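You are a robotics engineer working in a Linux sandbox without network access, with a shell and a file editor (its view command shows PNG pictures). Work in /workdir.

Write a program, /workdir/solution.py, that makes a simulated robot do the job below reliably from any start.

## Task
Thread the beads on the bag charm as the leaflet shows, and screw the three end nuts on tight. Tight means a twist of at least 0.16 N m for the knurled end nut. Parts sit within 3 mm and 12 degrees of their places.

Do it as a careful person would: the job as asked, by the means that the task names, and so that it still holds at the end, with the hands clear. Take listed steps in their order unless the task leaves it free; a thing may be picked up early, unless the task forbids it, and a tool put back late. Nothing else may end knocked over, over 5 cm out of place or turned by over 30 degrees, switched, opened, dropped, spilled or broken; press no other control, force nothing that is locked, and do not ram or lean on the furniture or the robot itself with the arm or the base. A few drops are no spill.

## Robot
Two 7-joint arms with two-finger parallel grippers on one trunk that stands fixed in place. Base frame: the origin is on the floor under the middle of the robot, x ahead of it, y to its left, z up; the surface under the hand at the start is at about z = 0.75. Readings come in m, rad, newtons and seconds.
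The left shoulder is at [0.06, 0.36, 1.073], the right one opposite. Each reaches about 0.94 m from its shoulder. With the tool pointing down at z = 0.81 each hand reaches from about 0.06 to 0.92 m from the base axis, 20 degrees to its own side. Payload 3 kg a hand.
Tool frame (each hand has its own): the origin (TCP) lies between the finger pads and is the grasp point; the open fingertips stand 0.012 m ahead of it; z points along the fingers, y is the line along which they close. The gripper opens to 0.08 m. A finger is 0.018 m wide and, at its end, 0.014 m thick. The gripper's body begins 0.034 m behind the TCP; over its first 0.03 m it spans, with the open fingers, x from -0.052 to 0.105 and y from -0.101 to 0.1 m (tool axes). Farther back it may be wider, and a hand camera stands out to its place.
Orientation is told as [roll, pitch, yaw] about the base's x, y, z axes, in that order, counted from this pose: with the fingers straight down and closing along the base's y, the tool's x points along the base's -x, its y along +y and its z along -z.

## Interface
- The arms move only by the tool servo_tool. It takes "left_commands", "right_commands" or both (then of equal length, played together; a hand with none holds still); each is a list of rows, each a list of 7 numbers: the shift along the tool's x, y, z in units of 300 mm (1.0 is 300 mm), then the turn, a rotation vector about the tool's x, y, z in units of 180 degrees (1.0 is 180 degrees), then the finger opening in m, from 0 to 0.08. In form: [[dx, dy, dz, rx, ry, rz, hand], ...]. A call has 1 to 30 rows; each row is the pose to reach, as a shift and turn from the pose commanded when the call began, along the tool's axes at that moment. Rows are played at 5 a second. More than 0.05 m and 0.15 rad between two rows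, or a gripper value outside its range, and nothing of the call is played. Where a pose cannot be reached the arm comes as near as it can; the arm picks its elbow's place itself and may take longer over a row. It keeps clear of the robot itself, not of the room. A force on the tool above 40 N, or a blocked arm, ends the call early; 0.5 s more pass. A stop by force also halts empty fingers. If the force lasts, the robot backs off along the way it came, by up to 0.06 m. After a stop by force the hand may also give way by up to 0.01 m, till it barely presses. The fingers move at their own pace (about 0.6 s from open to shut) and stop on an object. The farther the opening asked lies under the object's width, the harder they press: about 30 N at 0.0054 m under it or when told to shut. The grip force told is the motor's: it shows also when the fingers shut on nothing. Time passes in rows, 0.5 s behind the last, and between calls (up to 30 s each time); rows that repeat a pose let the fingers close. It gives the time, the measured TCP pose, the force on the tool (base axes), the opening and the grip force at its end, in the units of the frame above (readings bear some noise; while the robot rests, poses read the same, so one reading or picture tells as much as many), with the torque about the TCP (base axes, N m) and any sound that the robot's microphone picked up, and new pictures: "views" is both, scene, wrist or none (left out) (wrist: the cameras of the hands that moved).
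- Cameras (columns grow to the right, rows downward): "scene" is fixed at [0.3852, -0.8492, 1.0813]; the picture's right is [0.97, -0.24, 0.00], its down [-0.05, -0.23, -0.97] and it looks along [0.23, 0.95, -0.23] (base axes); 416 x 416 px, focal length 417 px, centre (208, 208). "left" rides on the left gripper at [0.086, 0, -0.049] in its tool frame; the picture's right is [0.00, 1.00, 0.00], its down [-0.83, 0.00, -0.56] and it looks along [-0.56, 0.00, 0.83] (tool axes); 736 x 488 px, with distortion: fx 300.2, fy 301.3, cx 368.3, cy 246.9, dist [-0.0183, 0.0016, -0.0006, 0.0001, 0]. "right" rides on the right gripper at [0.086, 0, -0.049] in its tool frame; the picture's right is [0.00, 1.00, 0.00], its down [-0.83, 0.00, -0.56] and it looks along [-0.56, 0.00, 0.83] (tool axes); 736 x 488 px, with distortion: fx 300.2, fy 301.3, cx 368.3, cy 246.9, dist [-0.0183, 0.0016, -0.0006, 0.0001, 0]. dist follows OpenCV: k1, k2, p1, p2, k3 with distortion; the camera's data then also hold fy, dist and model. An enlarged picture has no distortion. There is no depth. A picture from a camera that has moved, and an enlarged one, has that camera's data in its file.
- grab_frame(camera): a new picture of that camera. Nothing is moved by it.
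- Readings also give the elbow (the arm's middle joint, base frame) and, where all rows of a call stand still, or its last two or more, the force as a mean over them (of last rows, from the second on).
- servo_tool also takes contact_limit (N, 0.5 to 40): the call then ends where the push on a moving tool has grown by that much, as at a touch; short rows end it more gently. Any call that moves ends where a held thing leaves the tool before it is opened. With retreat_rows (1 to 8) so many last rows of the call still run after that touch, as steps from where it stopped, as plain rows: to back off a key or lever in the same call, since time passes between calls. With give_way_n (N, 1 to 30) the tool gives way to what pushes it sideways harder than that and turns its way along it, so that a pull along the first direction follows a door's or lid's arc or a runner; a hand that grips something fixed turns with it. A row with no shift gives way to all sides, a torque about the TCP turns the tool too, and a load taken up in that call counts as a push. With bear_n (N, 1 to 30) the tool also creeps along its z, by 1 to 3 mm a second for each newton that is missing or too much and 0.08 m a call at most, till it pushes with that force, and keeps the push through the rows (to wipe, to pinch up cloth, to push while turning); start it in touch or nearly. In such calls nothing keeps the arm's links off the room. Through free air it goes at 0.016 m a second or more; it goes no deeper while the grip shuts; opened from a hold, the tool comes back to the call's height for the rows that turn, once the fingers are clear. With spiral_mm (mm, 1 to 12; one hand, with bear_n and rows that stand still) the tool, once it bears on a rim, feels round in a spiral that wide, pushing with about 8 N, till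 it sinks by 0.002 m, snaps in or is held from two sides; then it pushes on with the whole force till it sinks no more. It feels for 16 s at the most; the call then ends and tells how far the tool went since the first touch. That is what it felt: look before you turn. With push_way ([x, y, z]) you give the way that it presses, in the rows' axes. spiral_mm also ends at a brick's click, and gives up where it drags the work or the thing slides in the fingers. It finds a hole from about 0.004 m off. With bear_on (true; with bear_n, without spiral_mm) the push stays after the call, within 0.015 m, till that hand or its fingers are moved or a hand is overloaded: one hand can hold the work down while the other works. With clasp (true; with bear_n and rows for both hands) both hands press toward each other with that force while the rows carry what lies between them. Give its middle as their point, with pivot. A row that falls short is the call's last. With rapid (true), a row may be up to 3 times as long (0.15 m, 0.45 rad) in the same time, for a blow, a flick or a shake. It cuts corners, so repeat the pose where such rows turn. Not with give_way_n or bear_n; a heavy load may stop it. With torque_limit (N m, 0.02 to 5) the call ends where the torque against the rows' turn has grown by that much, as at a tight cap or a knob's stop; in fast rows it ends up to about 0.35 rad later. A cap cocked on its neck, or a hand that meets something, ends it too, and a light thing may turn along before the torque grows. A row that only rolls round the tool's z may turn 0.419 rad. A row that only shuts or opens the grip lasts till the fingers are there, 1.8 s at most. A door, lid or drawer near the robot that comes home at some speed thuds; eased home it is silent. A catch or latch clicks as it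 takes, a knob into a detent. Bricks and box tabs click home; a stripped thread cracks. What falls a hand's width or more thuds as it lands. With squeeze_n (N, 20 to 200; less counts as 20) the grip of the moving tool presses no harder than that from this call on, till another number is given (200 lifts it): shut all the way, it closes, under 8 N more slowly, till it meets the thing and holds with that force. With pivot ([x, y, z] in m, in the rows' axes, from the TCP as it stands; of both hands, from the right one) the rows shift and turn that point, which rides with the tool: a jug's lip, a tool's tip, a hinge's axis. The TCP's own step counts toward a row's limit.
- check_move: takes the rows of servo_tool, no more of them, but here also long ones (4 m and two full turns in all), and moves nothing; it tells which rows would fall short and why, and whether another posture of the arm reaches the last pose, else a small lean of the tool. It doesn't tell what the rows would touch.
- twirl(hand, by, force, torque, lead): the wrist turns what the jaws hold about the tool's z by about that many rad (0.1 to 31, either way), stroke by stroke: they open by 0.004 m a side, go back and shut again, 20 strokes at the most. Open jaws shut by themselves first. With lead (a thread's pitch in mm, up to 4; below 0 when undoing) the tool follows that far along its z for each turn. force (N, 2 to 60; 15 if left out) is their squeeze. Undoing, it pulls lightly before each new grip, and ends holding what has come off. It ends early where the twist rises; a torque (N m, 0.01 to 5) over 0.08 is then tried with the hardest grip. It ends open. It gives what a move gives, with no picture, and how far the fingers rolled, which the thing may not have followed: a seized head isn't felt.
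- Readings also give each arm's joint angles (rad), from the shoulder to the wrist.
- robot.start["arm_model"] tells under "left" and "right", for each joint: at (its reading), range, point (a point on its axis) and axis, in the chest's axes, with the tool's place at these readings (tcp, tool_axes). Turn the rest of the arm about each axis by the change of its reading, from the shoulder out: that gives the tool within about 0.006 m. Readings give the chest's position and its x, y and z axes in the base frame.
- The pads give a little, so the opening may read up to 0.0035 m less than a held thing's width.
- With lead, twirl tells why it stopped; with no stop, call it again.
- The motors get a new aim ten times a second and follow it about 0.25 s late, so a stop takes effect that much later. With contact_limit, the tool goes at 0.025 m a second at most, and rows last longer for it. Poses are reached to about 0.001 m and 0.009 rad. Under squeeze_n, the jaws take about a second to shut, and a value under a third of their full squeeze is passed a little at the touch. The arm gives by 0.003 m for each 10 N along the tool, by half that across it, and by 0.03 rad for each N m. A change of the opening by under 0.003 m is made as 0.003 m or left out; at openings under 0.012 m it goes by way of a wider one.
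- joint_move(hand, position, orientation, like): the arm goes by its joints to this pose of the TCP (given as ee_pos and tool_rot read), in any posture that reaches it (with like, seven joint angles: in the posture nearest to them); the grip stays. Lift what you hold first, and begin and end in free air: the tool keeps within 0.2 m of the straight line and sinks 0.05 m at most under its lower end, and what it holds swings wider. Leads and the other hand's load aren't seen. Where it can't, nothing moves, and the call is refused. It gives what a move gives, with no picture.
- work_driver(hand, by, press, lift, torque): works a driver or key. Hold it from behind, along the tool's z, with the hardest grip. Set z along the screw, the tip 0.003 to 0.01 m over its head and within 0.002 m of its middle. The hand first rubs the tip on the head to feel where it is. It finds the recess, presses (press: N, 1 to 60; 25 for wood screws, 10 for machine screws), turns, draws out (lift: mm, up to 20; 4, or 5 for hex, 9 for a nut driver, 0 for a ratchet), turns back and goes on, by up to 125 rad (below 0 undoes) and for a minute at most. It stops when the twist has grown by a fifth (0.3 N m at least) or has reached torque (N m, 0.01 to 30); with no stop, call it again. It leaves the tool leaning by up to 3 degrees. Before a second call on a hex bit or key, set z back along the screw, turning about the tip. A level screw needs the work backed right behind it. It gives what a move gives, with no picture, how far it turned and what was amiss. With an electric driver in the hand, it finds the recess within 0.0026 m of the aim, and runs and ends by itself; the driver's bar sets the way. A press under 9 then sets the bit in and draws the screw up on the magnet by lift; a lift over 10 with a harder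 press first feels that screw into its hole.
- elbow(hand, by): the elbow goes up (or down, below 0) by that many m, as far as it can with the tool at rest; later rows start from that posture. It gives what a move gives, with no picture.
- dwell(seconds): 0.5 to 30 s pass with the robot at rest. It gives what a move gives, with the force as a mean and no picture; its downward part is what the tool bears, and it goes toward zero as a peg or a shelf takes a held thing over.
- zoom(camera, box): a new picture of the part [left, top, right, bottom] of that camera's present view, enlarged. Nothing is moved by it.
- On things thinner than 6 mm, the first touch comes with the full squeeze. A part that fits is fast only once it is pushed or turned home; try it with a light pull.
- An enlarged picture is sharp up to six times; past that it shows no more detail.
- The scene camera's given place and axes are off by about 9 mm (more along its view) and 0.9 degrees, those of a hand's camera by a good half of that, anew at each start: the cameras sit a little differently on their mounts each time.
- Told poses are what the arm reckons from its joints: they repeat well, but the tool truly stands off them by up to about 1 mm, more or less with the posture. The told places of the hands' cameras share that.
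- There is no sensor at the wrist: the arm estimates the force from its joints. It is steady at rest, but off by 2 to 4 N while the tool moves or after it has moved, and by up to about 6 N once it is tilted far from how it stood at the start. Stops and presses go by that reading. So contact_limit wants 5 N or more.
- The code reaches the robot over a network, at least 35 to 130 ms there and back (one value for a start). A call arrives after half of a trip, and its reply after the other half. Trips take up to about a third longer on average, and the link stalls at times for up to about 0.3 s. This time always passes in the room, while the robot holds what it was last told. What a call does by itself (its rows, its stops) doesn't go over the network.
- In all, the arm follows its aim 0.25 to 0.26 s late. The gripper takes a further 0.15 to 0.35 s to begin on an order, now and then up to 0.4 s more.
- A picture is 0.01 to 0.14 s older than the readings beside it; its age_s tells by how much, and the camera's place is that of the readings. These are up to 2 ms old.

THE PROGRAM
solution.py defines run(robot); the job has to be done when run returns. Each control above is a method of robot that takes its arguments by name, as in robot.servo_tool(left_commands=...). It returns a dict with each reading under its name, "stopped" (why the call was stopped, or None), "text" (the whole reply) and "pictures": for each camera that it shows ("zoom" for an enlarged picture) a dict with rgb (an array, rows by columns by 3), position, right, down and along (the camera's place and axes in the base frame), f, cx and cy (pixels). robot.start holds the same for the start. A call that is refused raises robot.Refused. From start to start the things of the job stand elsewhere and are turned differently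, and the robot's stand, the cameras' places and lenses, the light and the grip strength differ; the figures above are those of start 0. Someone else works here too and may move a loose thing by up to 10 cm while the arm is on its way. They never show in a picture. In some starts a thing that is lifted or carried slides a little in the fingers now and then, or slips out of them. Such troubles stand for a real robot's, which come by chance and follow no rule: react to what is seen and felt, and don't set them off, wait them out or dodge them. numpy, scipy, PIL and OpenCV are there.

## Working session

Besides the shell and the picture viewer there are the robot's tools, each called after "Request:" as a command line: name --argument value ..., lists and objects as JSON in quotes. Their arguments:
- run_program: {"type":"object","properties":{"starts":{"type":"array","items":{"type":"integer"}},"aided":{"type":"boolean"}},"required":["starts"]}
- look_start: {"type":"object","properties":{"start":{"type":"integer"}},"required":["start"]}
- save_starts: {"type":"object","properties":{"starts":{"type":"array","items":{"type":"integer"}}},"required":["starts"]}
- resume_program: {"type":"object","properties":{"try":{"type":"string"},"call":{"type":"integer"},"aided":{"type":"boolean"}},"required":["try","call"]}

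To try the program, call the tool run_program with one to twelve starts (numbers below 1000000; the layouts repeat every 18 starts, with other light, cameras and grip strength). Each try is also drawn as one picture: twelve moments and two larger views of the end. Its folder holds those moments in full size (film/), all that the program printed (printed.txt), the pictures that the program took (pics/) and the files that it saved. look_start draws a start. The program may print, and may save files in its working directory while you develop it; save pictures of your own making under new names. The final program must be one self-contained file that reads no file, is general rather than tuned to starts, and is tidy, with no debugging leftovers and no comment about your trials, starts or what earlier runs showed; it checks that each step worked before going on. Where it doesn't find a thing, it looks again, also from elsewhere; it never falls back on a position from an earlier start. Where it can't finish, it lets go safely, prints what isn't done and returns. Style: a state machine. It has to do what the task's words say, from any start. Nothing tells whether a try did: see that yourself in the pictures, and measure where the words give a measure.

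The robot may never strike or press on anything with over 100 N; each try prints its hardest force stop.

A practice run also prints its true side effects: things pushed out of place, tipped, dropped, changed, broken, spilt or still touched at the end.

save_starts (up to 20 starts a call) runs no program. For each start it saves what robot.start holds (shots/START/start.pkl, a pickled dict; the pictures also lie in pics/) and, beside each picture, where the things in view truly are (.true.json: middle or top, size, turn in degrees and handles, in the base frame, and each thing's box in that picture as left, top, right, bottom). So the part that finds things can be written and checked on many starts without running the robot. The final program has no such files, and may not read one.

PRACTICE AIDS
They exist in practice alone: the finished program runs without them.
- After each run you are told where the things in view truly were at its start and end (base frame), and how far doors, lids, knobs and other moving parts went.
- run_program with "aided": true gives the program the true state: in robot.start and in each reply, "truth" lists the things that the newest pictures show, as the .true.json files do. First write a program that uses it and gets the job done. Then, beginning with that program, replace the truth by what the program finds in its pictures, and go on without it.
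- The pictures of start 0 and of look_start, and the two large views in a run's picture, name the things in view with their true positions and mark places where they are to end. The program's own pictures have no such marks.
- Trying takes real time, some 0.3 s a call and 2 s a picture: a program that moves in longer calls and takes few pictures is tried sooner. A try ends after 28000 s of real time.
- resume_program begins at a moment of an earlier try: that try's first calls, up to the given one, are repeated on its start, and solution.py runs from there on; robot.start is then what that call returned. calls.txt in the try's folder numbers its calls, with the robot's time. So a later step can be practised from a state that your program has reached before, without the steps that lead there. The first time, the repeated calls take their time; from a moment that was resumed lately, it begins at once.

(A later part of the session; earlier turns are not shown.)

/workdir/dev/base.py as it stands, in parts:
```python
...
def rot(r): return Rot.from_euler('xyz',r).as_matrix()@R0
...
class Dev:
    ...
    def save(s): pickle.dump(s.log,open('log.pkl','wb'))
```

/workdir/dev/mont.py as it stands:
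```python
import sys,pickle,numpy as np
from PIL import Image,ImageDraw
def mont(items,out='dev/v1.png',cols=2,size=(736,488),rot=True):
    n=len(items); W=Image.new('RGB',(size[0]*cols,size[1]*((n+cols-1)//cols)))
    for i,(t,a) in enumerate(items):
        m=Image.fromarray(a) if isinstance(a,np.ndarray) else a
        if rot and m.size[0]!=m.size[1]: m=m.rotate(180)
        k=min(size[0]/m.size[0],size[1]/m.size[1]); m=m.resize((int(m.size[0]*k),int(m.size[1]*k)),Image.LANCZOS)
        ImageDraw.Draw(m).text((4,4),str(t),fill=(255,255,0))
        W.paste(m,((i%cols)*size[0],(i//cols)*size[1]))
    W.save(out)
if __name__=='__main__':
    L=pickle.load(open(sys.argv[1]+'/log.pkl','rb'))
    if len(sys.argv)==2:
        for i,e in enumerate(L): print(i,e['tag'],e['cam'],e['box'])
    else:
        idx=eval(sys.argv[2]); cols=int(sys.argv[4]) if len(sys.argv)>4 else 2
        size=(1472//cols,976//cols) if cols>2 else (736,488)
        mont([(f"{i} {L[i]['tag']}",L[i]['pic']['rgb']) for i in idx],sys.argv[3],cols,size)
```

View /workdir/dev/v1.png

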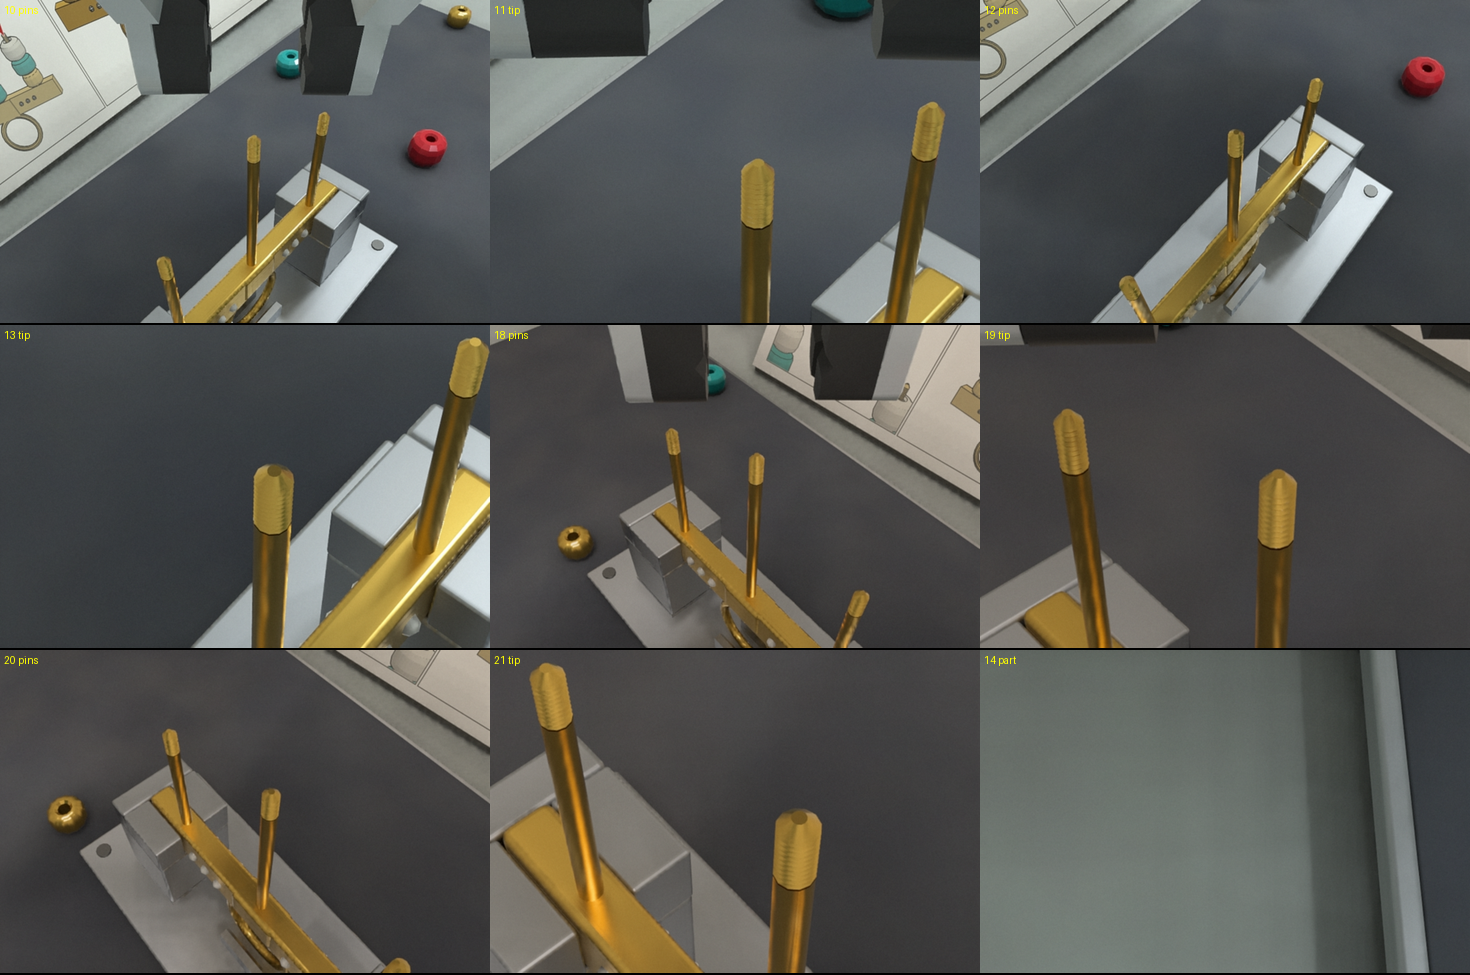

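View /workdir/dev/v2.png

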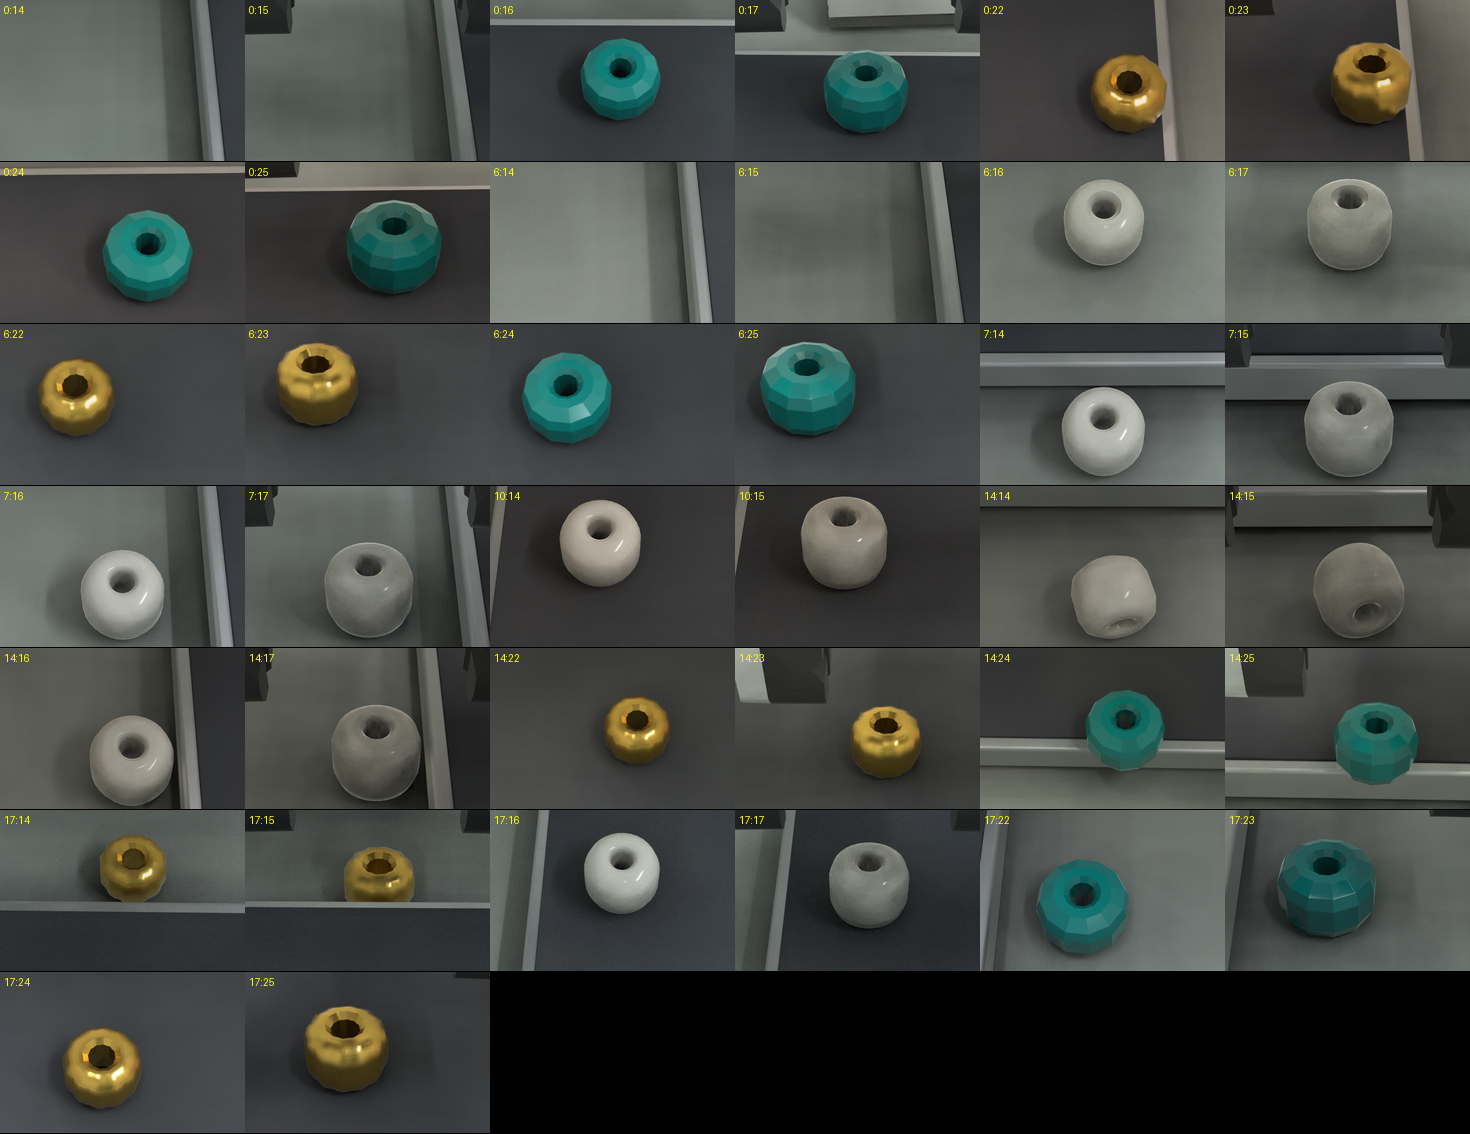

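```bash
cd /workdir; python3 - <<'E'
import pickle,numpy as np,json,glob
st=pickle.load(open('shots/0/start.pkl','rb'))
print(st.keys())
for h in('left','right'):
    print(h,st[h+'_ee_pos'],{k:v for k,v in st['pictures'][h].items() if k!='rgb'})
    m=st['arm_model'][h]
    print(m)
L=pickle.load(open('runs/010_start0/log.pkl','rb'))
print({k:v for k,v in L[0]['pic'].items() if k!='rgb'}, L[0]['state'])
for s in range(18):
    th={}
    for f in glob.glob(f'shots/{s}/pics/*.true.json'):
        for t in json.load(open(f))['things']: th[(t['name'],tuple(t['centre']))]=t
    bar=[t for t in th.values() if t['name']=='charm bar'][0]['centre']
    print(s,bar[:2],[(t['name'][:4],t['size'][0],[round(t['centre'][0]-bar[0]+0.01,3),round(t['centre'][1]-bar[1],3),t['centre'][2]],t['tilt'],t['yaw']) for t in th.values() if t.get('tilt') not in(0,None) or ('nut' in t['name'] and t['centre'][2]<0.765)])
E
```

```text
dict_keys(['stopped', 'text', 'time_s', 'left_ee_pos', 'left_tool_rot', 'left_wrist_force', 'left_ft_torque', 'left_finger_gap', 'left_grip_force', 'left_joint angles', 'left_elbow', 'right_ee_pos', 'right_tool_rot', 'right_wrist_force', 'right_ft_torque', 'right_finger_gap', 'right_grip_force', 'right_joint angles', 'right_elbow', 'chest position', 'chest axes', 'pictures', 'arm_model'])
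left [0.5582, 0.1247, 1.0468] {'position': array([0.4716, 0.124 , 1.096 ]), 'right': array([-2.3e-03,  1.0e+00, -3.0e-04]), 'down': array([0.8278, 0.0021, 0.561 ]), 'along': array([ 0.561 ,  0.0011, -0.8278]), 'f': 300.2, 'cx': 368.3, 'cy': 246.9, 'fy': 301.3, 'dist': array([-0.0183,  0.0016, -0.0006,  0.0001,  0.    ]), 'model': 'radial', 'age_s': 0.028}
{'at': [0.36477, 0.03438, 0.07697, 2.09108, -0.00314, 1.017, 0.44384], 'range': [[-2.86234, 2.86234], [-1.72788, 1.72788], [-2.86234, 2.86234], [0.10472, 3.03687], [-2.86234, 2.86234], [-0.57596, 3.12414], [-3.64774, 2.07694]], 'point': [[0.06, 0.36, 0.0], [0.06, 0.36, 0.0], [0.0702, 0.3561, 0.3158], [0.1447, 0.3209, 0.313], [0.4789, 0.1624, 0.1809], [0.4789, 0.1624, 0.1809], [0.5583, 0.1247, 0.0738]], 'axis': [[0.0, 0.0, -1.0], [0.3568, 0.9342, 0.0], [-0.0322, 0.0123, -0.9994], [0.4276, 0.904, -0.0027], [-0.7679, 0.3648, 0.5266], [0.4291, 0.9033, 0.0], [0.0007, -0.0003, 1.0]], 'slides': [False, False, False, False, False, False, False], 'tcp': [0.5583, 0.1247, -0.0262], 'tool_axes': [[-1.0, -0.0004, 0.0007], [-0.0004, 1.0, 0.0003], [-0.0007, 0.0003, -1.0]]}
right [0.569, -0.3554, 1.0567] {'position': array([ 0.4831, -0.3551,  1.1051]), 'right': array([-8.e-04,  1.e+00, -1.e-03]), 'down': array([0.8285, 0.0013, 0.56  ]), 'along': array([ 5.600e-01, -4.000e-04, -8.285e-01]), 'f': 300.2, 'cx': 368.3, 'cy': 246.9, 'fy': 301.3, 'dist': array([-0.0183,  0.0016, -0.0006,  0.0001,  0.    ]), 'model': 'radial', 'age_s': 0.025}
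{'at': [0.00262, -0.09774, 0.00593, 2.22285, 0.00017, 1.01805, 0.0096], 'range': [[-2.86234, 2.86234], [-1.72788, 1.72788], [-2.86234, 2.86234], [0.10472, 3.03687], [-2.86234, 2.86234], [-0.57596, 3.12414], [-3.64774, 2.07694]], 'point': [[0.06, -0.36, 0.0], [0.06, -0.36, 0.0], [0.0292, -0.3601, 0.3145], [0.1113, -0.3594, 0.3225], [0.4812, -0.3563, 0.1906], [0.4812, -0.3563, 0.1906], [0.569, -0.3556, 0.0834]], 'axis': [[0.0, 0.0, 1.0], [-0.0025, 1.0, 0.0], [-0.0976, -0.0002, 0.9952], [-0.0085, 1.0, -0.0006], [0.8502, 0.0069, -0.5264], [-0.0084, 1.0, -0.0004], [-0.0016, -0.0004, -1.0]], 'slides': [False, False, False, False, False, False, False], 'tcp': [0.5688, -0.3557, -0.0166], 'tool_axes': [[-1.0, 0.0012, 0.0016], [0.0012, 1.0, -0.0004], [-0.0016, -0.0004, -1.0]]}
{'position': array([0.3578, 0.2695, 1.0478]), 'right': array([ 6.0e-04,  1.0e+00, -1.2e-03]), 'down': array([ 9.773e-01, -4.000e-04,  2.120e-01]), 'along': array([ 0.212 , -0.0013, -0.9773]), 'f': 599.0, 'cx': 368.6, 'cy': -2.3, 'age_s': 0.025} {'stopped': None, 'time_s': 2.5, 'left_ee_pos': [0.4202, 0.27, 0.9705], 'left_tool_rot': [-0.002, 0.382, -0.002], 'left_wrist_force': [-1.7, -0.7, 0.0], 'left_ft_torque': [0.03, -0.05, -0.23], 'left_finger_gap': 0.0801, 'left_grip_force': 0.1, 'left_joint angles': [0.251, -0.168, -0.042, 2.494, 0.077, 1.19, 0.168], 'left_elbow': [0.089, 0.3561, 1.3979], 'right_ee_pos': [0.4197, -0.2706, 0.9696], 'right_tool_rot': [-0.003, 0.378, -0.005], 'right_wrist_force': [-0.1, -1.1, -0.1], 'right_ft_torque': [-0.05, -0.19, -0.06], 'right_finger_gap': 0.0801, 'right_grip_force': 0.0, 'right_joint angles': [0.101, -0.169, 0.106, 2.498, 0.099, 1.187, 0.152], 'right_elbow': [0.086, -0.348, 1.3981], "left joints allow a turn about the tool's z of": [3.84, -1.92], "right joints allow a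 turn about the tool's z of": [1.92, -3.84], 'chest position': [-0.0003, 0.0, 1.073], 'chest axes': [[1.0, 0.0, 0.0], [0.0, 1.0, 0.0], [0.0, 0.0, 1.0]], 'truth': [{'name': 'barrel bead', 'centre': [0.835, 0.161, 0.755], 'size': [0.015, 0.015, 0.011], 'yaw': -72.0, 'tilt': 0, 'foot_top_z': [0.75, 0.761]}, {'name': 'barrel bead', 'centre': [0.752, -0.201, 0.768], 'size': [0.018, 0.018, 0.012], 'yaw': 118.0, 'tilt': 0, 'foot_top_z': [0.762, 0.774]}, {'name': 'barrel bead', 'centre': [0.637, 0.246, 0.758], 'size': [0.017, 0.017, 0.014], 'yaw': -179.0, 'tilt': 90, 'foot_top_z': [0.747, 0.769]}, {'name': 'barrel bead', 'centre': [0.582, -0.307, 0.768], 'size': [0.018, 0.018, 0.012], 'yaw': 122.0, 'tilt': 0, 'foot_top_z': [0.762, 0.774]}, {'name': 'barrel bead', 'centre': [0.635, 0.041, 0.767], 'size': [0.015, 0.015, 0.011], 'yaw': -94.0, 'tilt': 0, 'foot_top_z': [0.762, 0.773]}, {'name': 'barrel bead', 'centre': [0.65, -0.187, 0.769], 'size': [0.019, 0.019, 0.015], 'yaw': -7.0, 'tilt': 0, 'foot_top_z': [0.762, 0.777]}, {'name': 'barrel bead', 'centre': [0.551, 0.202, 0.769], 'size': [0.017, 0.017, 0.014], 'yaw': 172.0, 'tilt': 0, 'foot_top_z': [0.762, 0.776]}, {'name': 'barrel bead', 'centre': [0.695, -0.32, 0.767], 'size': [0.015, 0.015, 0.011], 'yaw': -174.0, 'tilt': 0, 'foot_top_z': [0.762, 0.773]}, {'name': 'barrel bead', 'centre': [0.758, 0.096, 0.768], 'size': [0.018, 0.018, 0.012], 'yaw': 175.0, 'tilt': 0, 'foot_top_z': [0.762, 0.774]}, {'name': 'barrel bead', 'centre': [0.544, -0.209, 0.769], 'size': [0.017, 0.017, 0.014], 'yaw': -35.0, 'tilt': 0, 'foot_top_z': [0.762, 0.776]}, {'name': 'knurled end nut', 'centre': [0.576, 0.091, 0.769], 'size': [0.015, 0.015, 0.014], 'yaw': 75.0, 'tilt': 0, 'foot_top_z': [0.762, 0.776]}, {'name': 'knurled end nut', 'centre': [0.521, -0.106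, 0.769], 'size': [0.015, 0.015, 0.014], 'yaw': -134.0, 'tilt': 0, 'foot_top_z': [0.762, 0.776]}, {'name': 'knurled end nut', 'centre': [0.558, -0.174, 0.769], 'size': [0.015, 0.015, 0.014], 'yaw': 31.0, 'tilt': 0, 'foot_top_z': [0.762, 0.776]}, {'name': 'charm bar', 'centre': [0.66, -0.05, 0.817], 'size': [0.1, 0.009, 0.103], 'yaw': -90.0, 'tilt': 0, 'foot_top_z': [0.766, 0.869]}, {'name': 'charm work board', 'centre': [0.65, -0.05, 0.779], 'size': [0.56, 0.26, 0.058], 'yaw': -90.0, 'tilt': 0, 'foot_top_z': [0.75, 0.808]}, {'name': 'pink t-shirt', 'centre': [0.625, -0.588, 0.776], 'corners': [[0.501, -0.622, 0.756], [0.632, -0.721, 0.78], [0.74, -0.553, 0.753], [0.612, -0.439, 0.758]], 'top_z': 0.83, 'own_corners': [[0.57, -0.611, 0.756], [0.596, -0.564, 0.752], [0.634, -0.621, 0.751], [0.624, -0.442, 0.757]], 'lies_open': 0.2, 'neck': [0.665, -0.55, 0.752]}]}
0 [0.66, -0.05] [('barr', 0.017, [-0.013, 0.296, 0.758], 90, -179.0)]
1 [0.76, 0.05] []
2 [0.66, 0.1] []
3 [0.66, 0.0] [('barr', 0.015, [0.147, 0.143, 0.757], 90, 86.0)]
4 [0.71, 0.05] [('barr', 0.018, [0.149, -0.227, 0.758], 90, -97.0)]
5 [0.76, 0.05] []
6 [0.66, 0.0] [('barr', 0.017, [-0.02, 0.295, 0.758], 90, 177.0), ('barr', 0.017, [-0.166, 0.151, 0.757], 180, -19.0)]
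7 [0.76, 0.15] []
8 [0.71, 0.0] []
9 [0.76, 0.1] [('barr', 0.017, [-0.151, -0.119, 0.758], 90, 77.0)]
10 [0.76, 0.1] [('barr', 0.015, [-0.066, -0.313, 0.755], 180, -155.0), ('barr', 0.017, [-0.15, -0.082, 0.758], 90, 90.0)]
11 [0.71, 0.1] []
12 [0.66, 0.0] []
13 [0.66, 0.05] [('barr', 0.017, [0.068, 0.296, 0.758], 90, -178.0)]Traceback (most recent call last):
  File "<stdin>", line 14, in <module>
IndexError: list index out of range
```

```bash
cd /workdir; python3 dev/mont.py runs/004_start0 | head -60; python3 - <<'E'
import sys; sys.path.insert(0,'dev')
import pickle,numpy as np
from mont import mont
it=[]
for s in (0,6,7,10,14,17):
    L=pickle.load(open(f'runs/010_start{s}/log.pkl','rb'))
    it+=[(f'{s}:{i}',(255*(e['pic']['rgb']/255.)**0.6).astype(np.uint8)) for i,e in enumerate(L) if e['tag']=='fing']
    print(L[0]['pic']['rgb'].shape,L[0]['pic']['f'],L[1]['pic']['f'])
mont(it,'dev/v1.png',3,(490,325),rot=False)
E
```

```text
0 fing0.08 left None
1 fingz0.08 left [183, 290, 553, 488]
2 fing0.05 left None
3 fingz0.05 left [183, 290, 553, 488]
4 fing0.02 left None
5 fingz0.02 left [183, 290, 553, 488]
6 fing0.0 left None
7 fingz0.0 left [183, 290, 553, 488]
8 fingzz left [293, 330, 443, 430]
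9 side right None
10 sidez right [232, 218, 532, 417]
11 sides scene [99, 95, 199, 195]
12 front right None
13 frontz right [298, 255, 438, 348]
14 pins left None
15 pinsz left [201, 171, 541, 396]
16 tip left [310, 289, 432, 370]
17 pins left None
18 pinsz left [199, 262, 539, 488]
19 tip left [309, 399, 431, 480]
20 pins left None
21 pinsz left [199, 86, 539, 311]
22 tip left [308, 195, 430, 276]
23 pins left None
24 pinsz left [199, 0, 539, 225]
25 tip left [309, 36, 431, 117]
26 gold left [303, 151, 425, 232]
27 gold left [299, 216, 421, 297]
28 nut left [307, 171, 429, 252]
29 nut left [308, 321, 430, 402]
30 white left [311, 168, 433, 249]
31 white left [304, 323, 426, 404]
32 side left [308, 170, 430, 251]
33 side left [308, 323, 430, 404]
34 teal left [309, 172, 431, 253]
35 teal left [309, 321, 431, 402]
(486, 736, 3) 599.0 599.0
(486, 736, 3) 599.0 599.0
(486, 736, 3) 599.0 599.0
(486, 736, 3) 599.0 599.0
(486, 736, 3) 599.0 599.0
(486, 736, 3) 599.0 599.0
```

View /workdir/dev/v1.png

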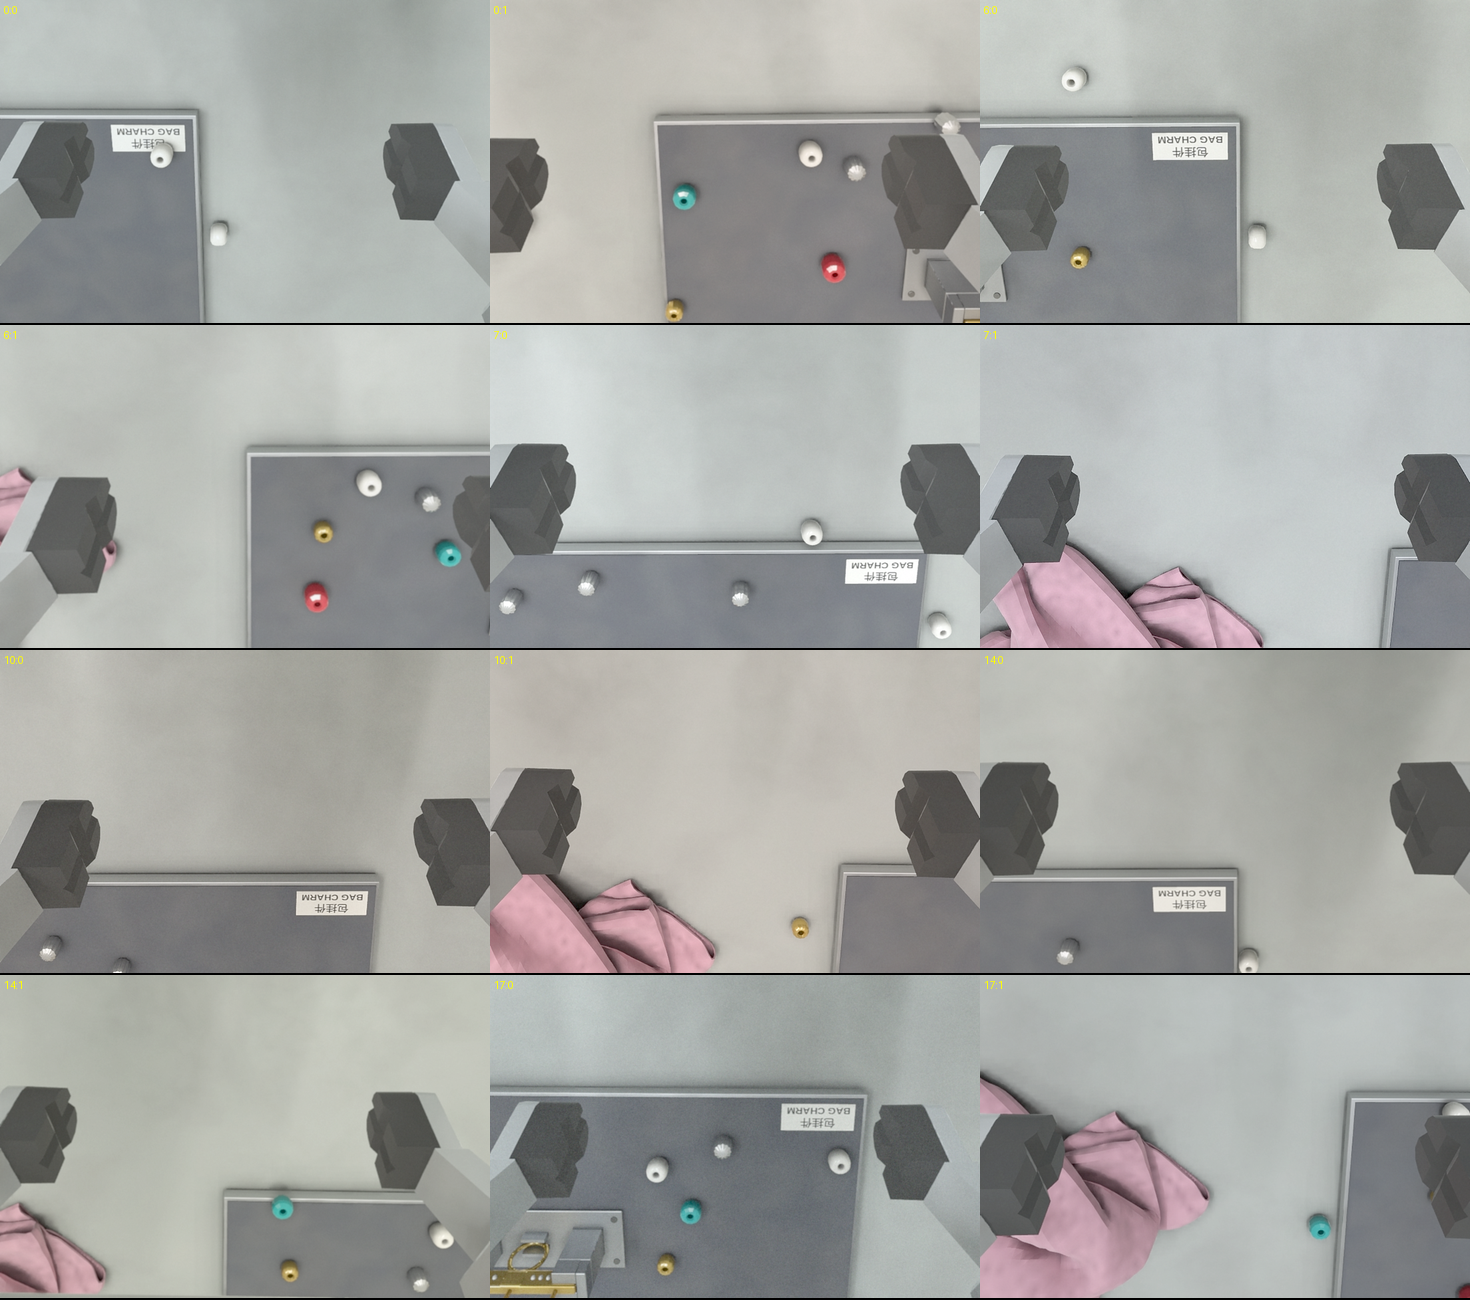

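```bash
cd /workdir; python3 - <<'E'
import sys; sys.path.insert(0,'dev')
import pickle,numpy as np
from PIL import Image,ImageDraw
L=pickle.load(open('runs/004_start0/log.pkl','rb'))
W=Image.new('RGB',(1500,1400))
def crop(i,x0,y0,w,h,k):
    a=(255*(L[i]['pic']['rgb']/255.)**0.55).astype(np.uint8)
    m=Image.fromarray(a[y0:y0+h,x0:x0+w]).resize((w*k,h*k),Image.BICUBIC); d=ImageDraw.Draw(m)
    for x in range((x0//20+1)*20,x0+w,20): d.line([((x-x0)*k,0),((x-x0)*k,8)],fill='red'); d.text(((x-x0)*k+2,8),str(x),fill='red')
    for y in range((y0//20+1)*20,y0+h,20): d.line([(0,(y-y0)*k),(8,(y-y0)*k)],fill='red'); d.text((10,(y-y0)*k-4),str(y),fill='red')
    return m
for i in (1,3,5,7): print({k:v for k,v in L[i]['pic'].items() if k in('f','cx','cy')},L[i]['pic']['rgb'].shape,L[i]['state']['left_finger_gap'])
W.paste(crop(1,0,80,185,175,4),(0,0)); W.paste(crop(1,550,80,185,175,4),(750,0))
W.paste(crop(5,180,80,185,175,4),(0,700)); W.paste(crop(5,380,80,185,175,4),(750,700))
W.save('dev/v1.png')
E
```

```text
{'f': 586.1, 'cx': 368.6, 'cy': -13.5} (486, 736, 3) 0.0801
{'f': 586.1, 'cx': 368.6, 'cy': -13.5} (486, 736, 3) 0.05
{'f': 586.1, 'cx': 368.6, 'cy': -13.5} (486, 736, 3) 0.0199
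{'f': 586.1, 'cx': 368.6, 'cy': -13.5} (486, 736, 3) 0.0
```

View /workdir/dev/v1.png

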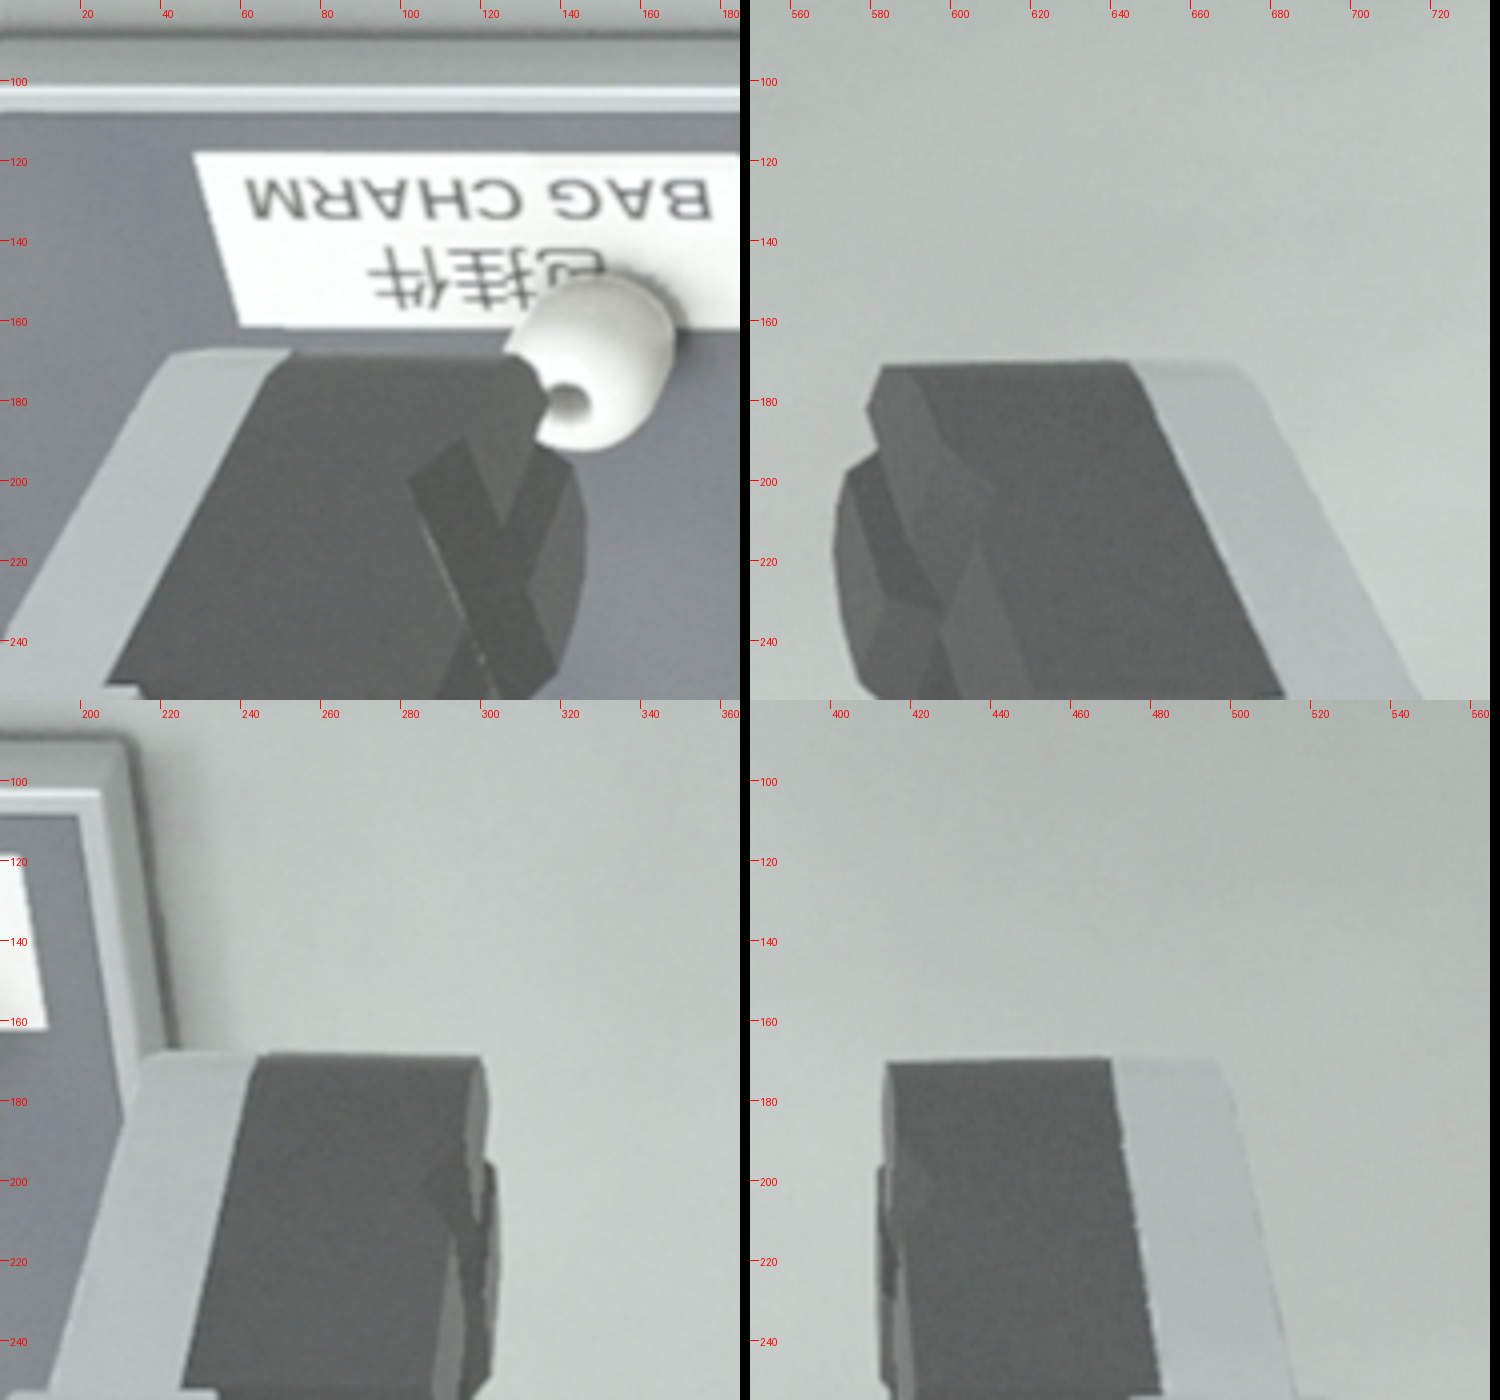

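```bash
cd /workdir; mkdir -p dev/src; cat > dev/core.py <<'E'
import itertools
import cv2
import numpy as np
from scipy.optimize import minimize
from scipy.spatial.transform import Rotation

MM = 1e-3
UP = np.array([0.0, 0.0, 1.0])
FINGERS_DOWN = np.diag([-1.0, 1.0, -1.0])

def unit(v):
    return v / np.linalg.norm(v, axis=-1, keepdims=True)

def turn(rotvec):
    return Rotation.from_rotvec(rotvec).as_matrix()

def grid(*ranges):
    return np.array(list(itertools.product(*ranges)), float)

def span(reach, step):
    n = int(round(reach / step))
    return step * np.arange(-n, n + 1)

def segments(ends, count):
    """Evenly spread points on straight lines, with the lines' directions."""
    ends = np.asarray(ends, float)
    share = ((np.arange(count) + 0.5) / count)[:, None]
    way = ends[:, None, 1] - ends[:, None, 0]
    points = ends[:, None, 0] + share * way
    return points.reshape(-1, 3), np.broadcast_to(unit(way), points.shape).reshape(-1, 3)

def climb(score, start, steps, rounds=300):
    start, steps = np.asarray(start, float), np.asarray(steps, float)
    simplex = np.vstack([np.zeros(len(start)), np.eye(len(start))])
    best = minimize(lambda x: -score(start + x * steps), simplex[0], method='Nelder-Mead',
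                    options=dict(initial_simplex=simplex, maxfev=rounds, xatol=0.02, fatol=1e-4))
    return start + best.x * steps, -best.fun

class View:
    def __init__(self, picture, eye, axes):
        self.rgb = np.sqrt(picture['rgb'].astype(np.float32) / 255)
        self.f = picture['f']
        self.centre = np.array([picture['cx'], picture['cy']]) - 0.5
        self.eye, self.axes = eye, axes
        self.fields = {}

    def project(self, points):
        q = (points - self.eye) @ self.axes
        return self.centre + self.f * q[..., :2] / np.maximum(q[..., 2:], 1e-3)

    def sees(self, points, margin=0):
        at = self.project(points)
        return np.all((at >= margin) & (at < np.array(self.rgb.shape[1::-1]) - margin), axis=-1)

    def scale(self, point):
        return self.f / ((point - self.eye) @ self.axes[:, 2])

    @staticmethod
    def sample(image, at):
        flat = at.reshape(-1, 2).astype(np.float32)
        rows = np.pad(flat, ((0, -len(flat) % 256), (0, 0))).reshape(-1, 256, 2)
        values = cv2.remap(image, rows, None, cv2.INTER_LINEAR).reshape(rows.shape[0] * 256, -1)
        return values[:len(flat)].reshape(at.shape[:-1] + (-1,))

    def field(self, cue, blur):
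        if (cue, 0) not in self.fields:
            weights, soften, floor = CUES[cue]
            image = self.rgb if weights is None else self.rgb @ np.float32(weights)
            image = cv2.GaussianBlur(image, (0, 0), soften)
            gx, gy = (cv2.Sobel(image, -1, *order, scale=1 / 8) for order in ((1, 0), (0, 1)))
            if weights is None:
                xx, yy, xy = ((a * b).mean(axis=2) for a, b in ((gx, gx), (gy, gy), (gx, gy)))
                made = np.dstack([xx - yy, 2 * xy]) / (xx + yy + floor ** 2)[..., None]
            else:
                made = np.dstack([gx, gy]) / np.sqrt(gx ** 2 + gy ** 2 + floor ** 2)[..., None]
            self.fields[cue, 0] = made
        if (cue, blur) not in self.fields:
            self.fields[cue, blur] = cv2.GaussianBlur(self.fields[cue, 0], (0, 0), blur)
        return self.fields[cue, blur]

    def support(self, cue, blur, points, tangents):
        at = self.project(points)
        way = self.project(points + 1e-4 * tangents) - at
        way /= np.linalg.norm(way, axis=-1, keepdims=True) + 1e-9
        nx, ny = -way[..., 1], way[..., 0]
        found = self.sample(self.field(cue, blur), at)
        if CUES[cue][0] is None:
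            return found[..., 0] * (nx * nx - ny * ny) + found[..., 1] * 2 * nx * ny
        return found[..., 0] * nx + found[..., 1] * ny

CUES = {'edge': (None, 1.3, 0.002), 'dark': ((-1/3, -1/3, -1/3), 1.0, 0.02), 'yellow': ((0.6, 0.4, -1.0), 1.2, 0.02)}

def told_camera(picture):
    axes = np.array([picture['right'], picture['down'], picture['along']]).T
    return np.array(picture['position']), Rotation.from_matrix(axes).as_matrix()
E
cat > dev/t_cal.py <<'E'
import sys; sys.path.insert(0,'dev')
from core import *
import pickle,time
from base import rot
from PIL import Image,ImageDraw
def pad_edges(gap,m):
    yo,xt,zt,yo2,xb,zb=m
    ends=[]
    for s in (1,-1):
        g=gap/2
        line=[[(xt,s*(g+0.001),zt),(xt,s*(g+0.0085),zt)],
              [(0.009,s*(g+yo),0.0095),(0.009,s*(g+yo),-0.005)],
              [(0.005,s*(g+yo2),-0.006),(-0.008,s*(g+yo2),-0.006)],
              [(xb,s*(g+0.008),zb),(xb,s*(g+0.002),zb)]]
        ends+=line if s>0 else [l[::-1] for l in line]
    return segments(ends,10)
M=[0.0095,0.0087,0.0117,0.0095,-0.009,-0.006]
def toolview(e):
    h=e['cam']; eye,ax=told_camera(e['pic']); p=np.array(e['state'][h+'_ee_pos']); R=rot(e['state'][h+'_tool_rot'])
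    return View(e['pic'],R.T@(eye-p),R.T@ax),e['state'][h+'_finger_gap']
def fit(vs,m,x0=None):
    E=[pad_edges(g,m) for v,g in vs]
    if x0 is None:
        sh=grid(*[span(12*MM,1.5*MM)]*3)
        sc=sum(v.support('dark',5,P+sh[:,None],T).mean(1) for (v,g),(P,T) in zip(vs,E))
        x=np.r_[sh[sc.argmax()],0,0,0]
    else: x=x0
    def score(x,b):
        R=turn(x[3:]); return np.mean([v.support('dark',b,P@R.T+x[:3],T@R.T).mean() for (v,g),(P,T) in zip(vs,E)])-0.002*np.sum((x[3:]/0.008)**2)
    for b,st in ((3,1),(1.2,0.3),(1.2,0.1)) if x0 is None else ((1.2,0.2),):
        x,s=climb(lambda x:score(x,b),x,np.r_[[MM]*3,[0.01]*3]*st,400)
    return x,s
def draw(v,g,m,x):
    P,T=pad_edges(g,m); R=turn(x[3:]); at=v.project(P@R.T+x[:3]); sup=v.support('dark',1.2,P@R.T+x[:3],T@R.T)
    im=Image.fromarray((v.rgb*255).astype(np.uint8)).resize((1472,972),Image.BICUBIC); d=ImageDraw.Draw(im)
    for (a,b),s in zip((at+0.5)*2,sup): d.ellipse([a-1,b-1,a+1,b+1],fill='lime' if s>0.3 else 'red')
    return im,sup.reshape(8,10).mean(1)
if __name__=='__main__':
    L=pickle.load(open('runs/004_start0/log.pkl','rb'))
    vs=[toolview(L[i]) for i in (1,3,5)]
    x,s=fit(vs,M); print(np.round(x*1000,2),s)
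    W=Image.new('RGB',(1472,1300))
    for k,(v,g) in enumerate(vs):
        im,sup=draw(v,g,M,x); print(np.round(sup,2)); W.paste(im.crop((0,280,1472,710)),(0,430*k))
    W.save('dev/v1.png')
E
python3 dev/t_cal.py
```

```text
[-5.62 -2.74  8.35 -4.24 -7.85 -1.93] 0.4599225951546513
[-0.02  0.73  0.64  0.92 -0.45  0.76  0.48  0.78]
[-0.    0.81  0.13  0.88  0.13  0.84  0.12  0.71]
[-0.03  0.85  0.16  0.88 -0.02  0.84  0.09  0.86]
```

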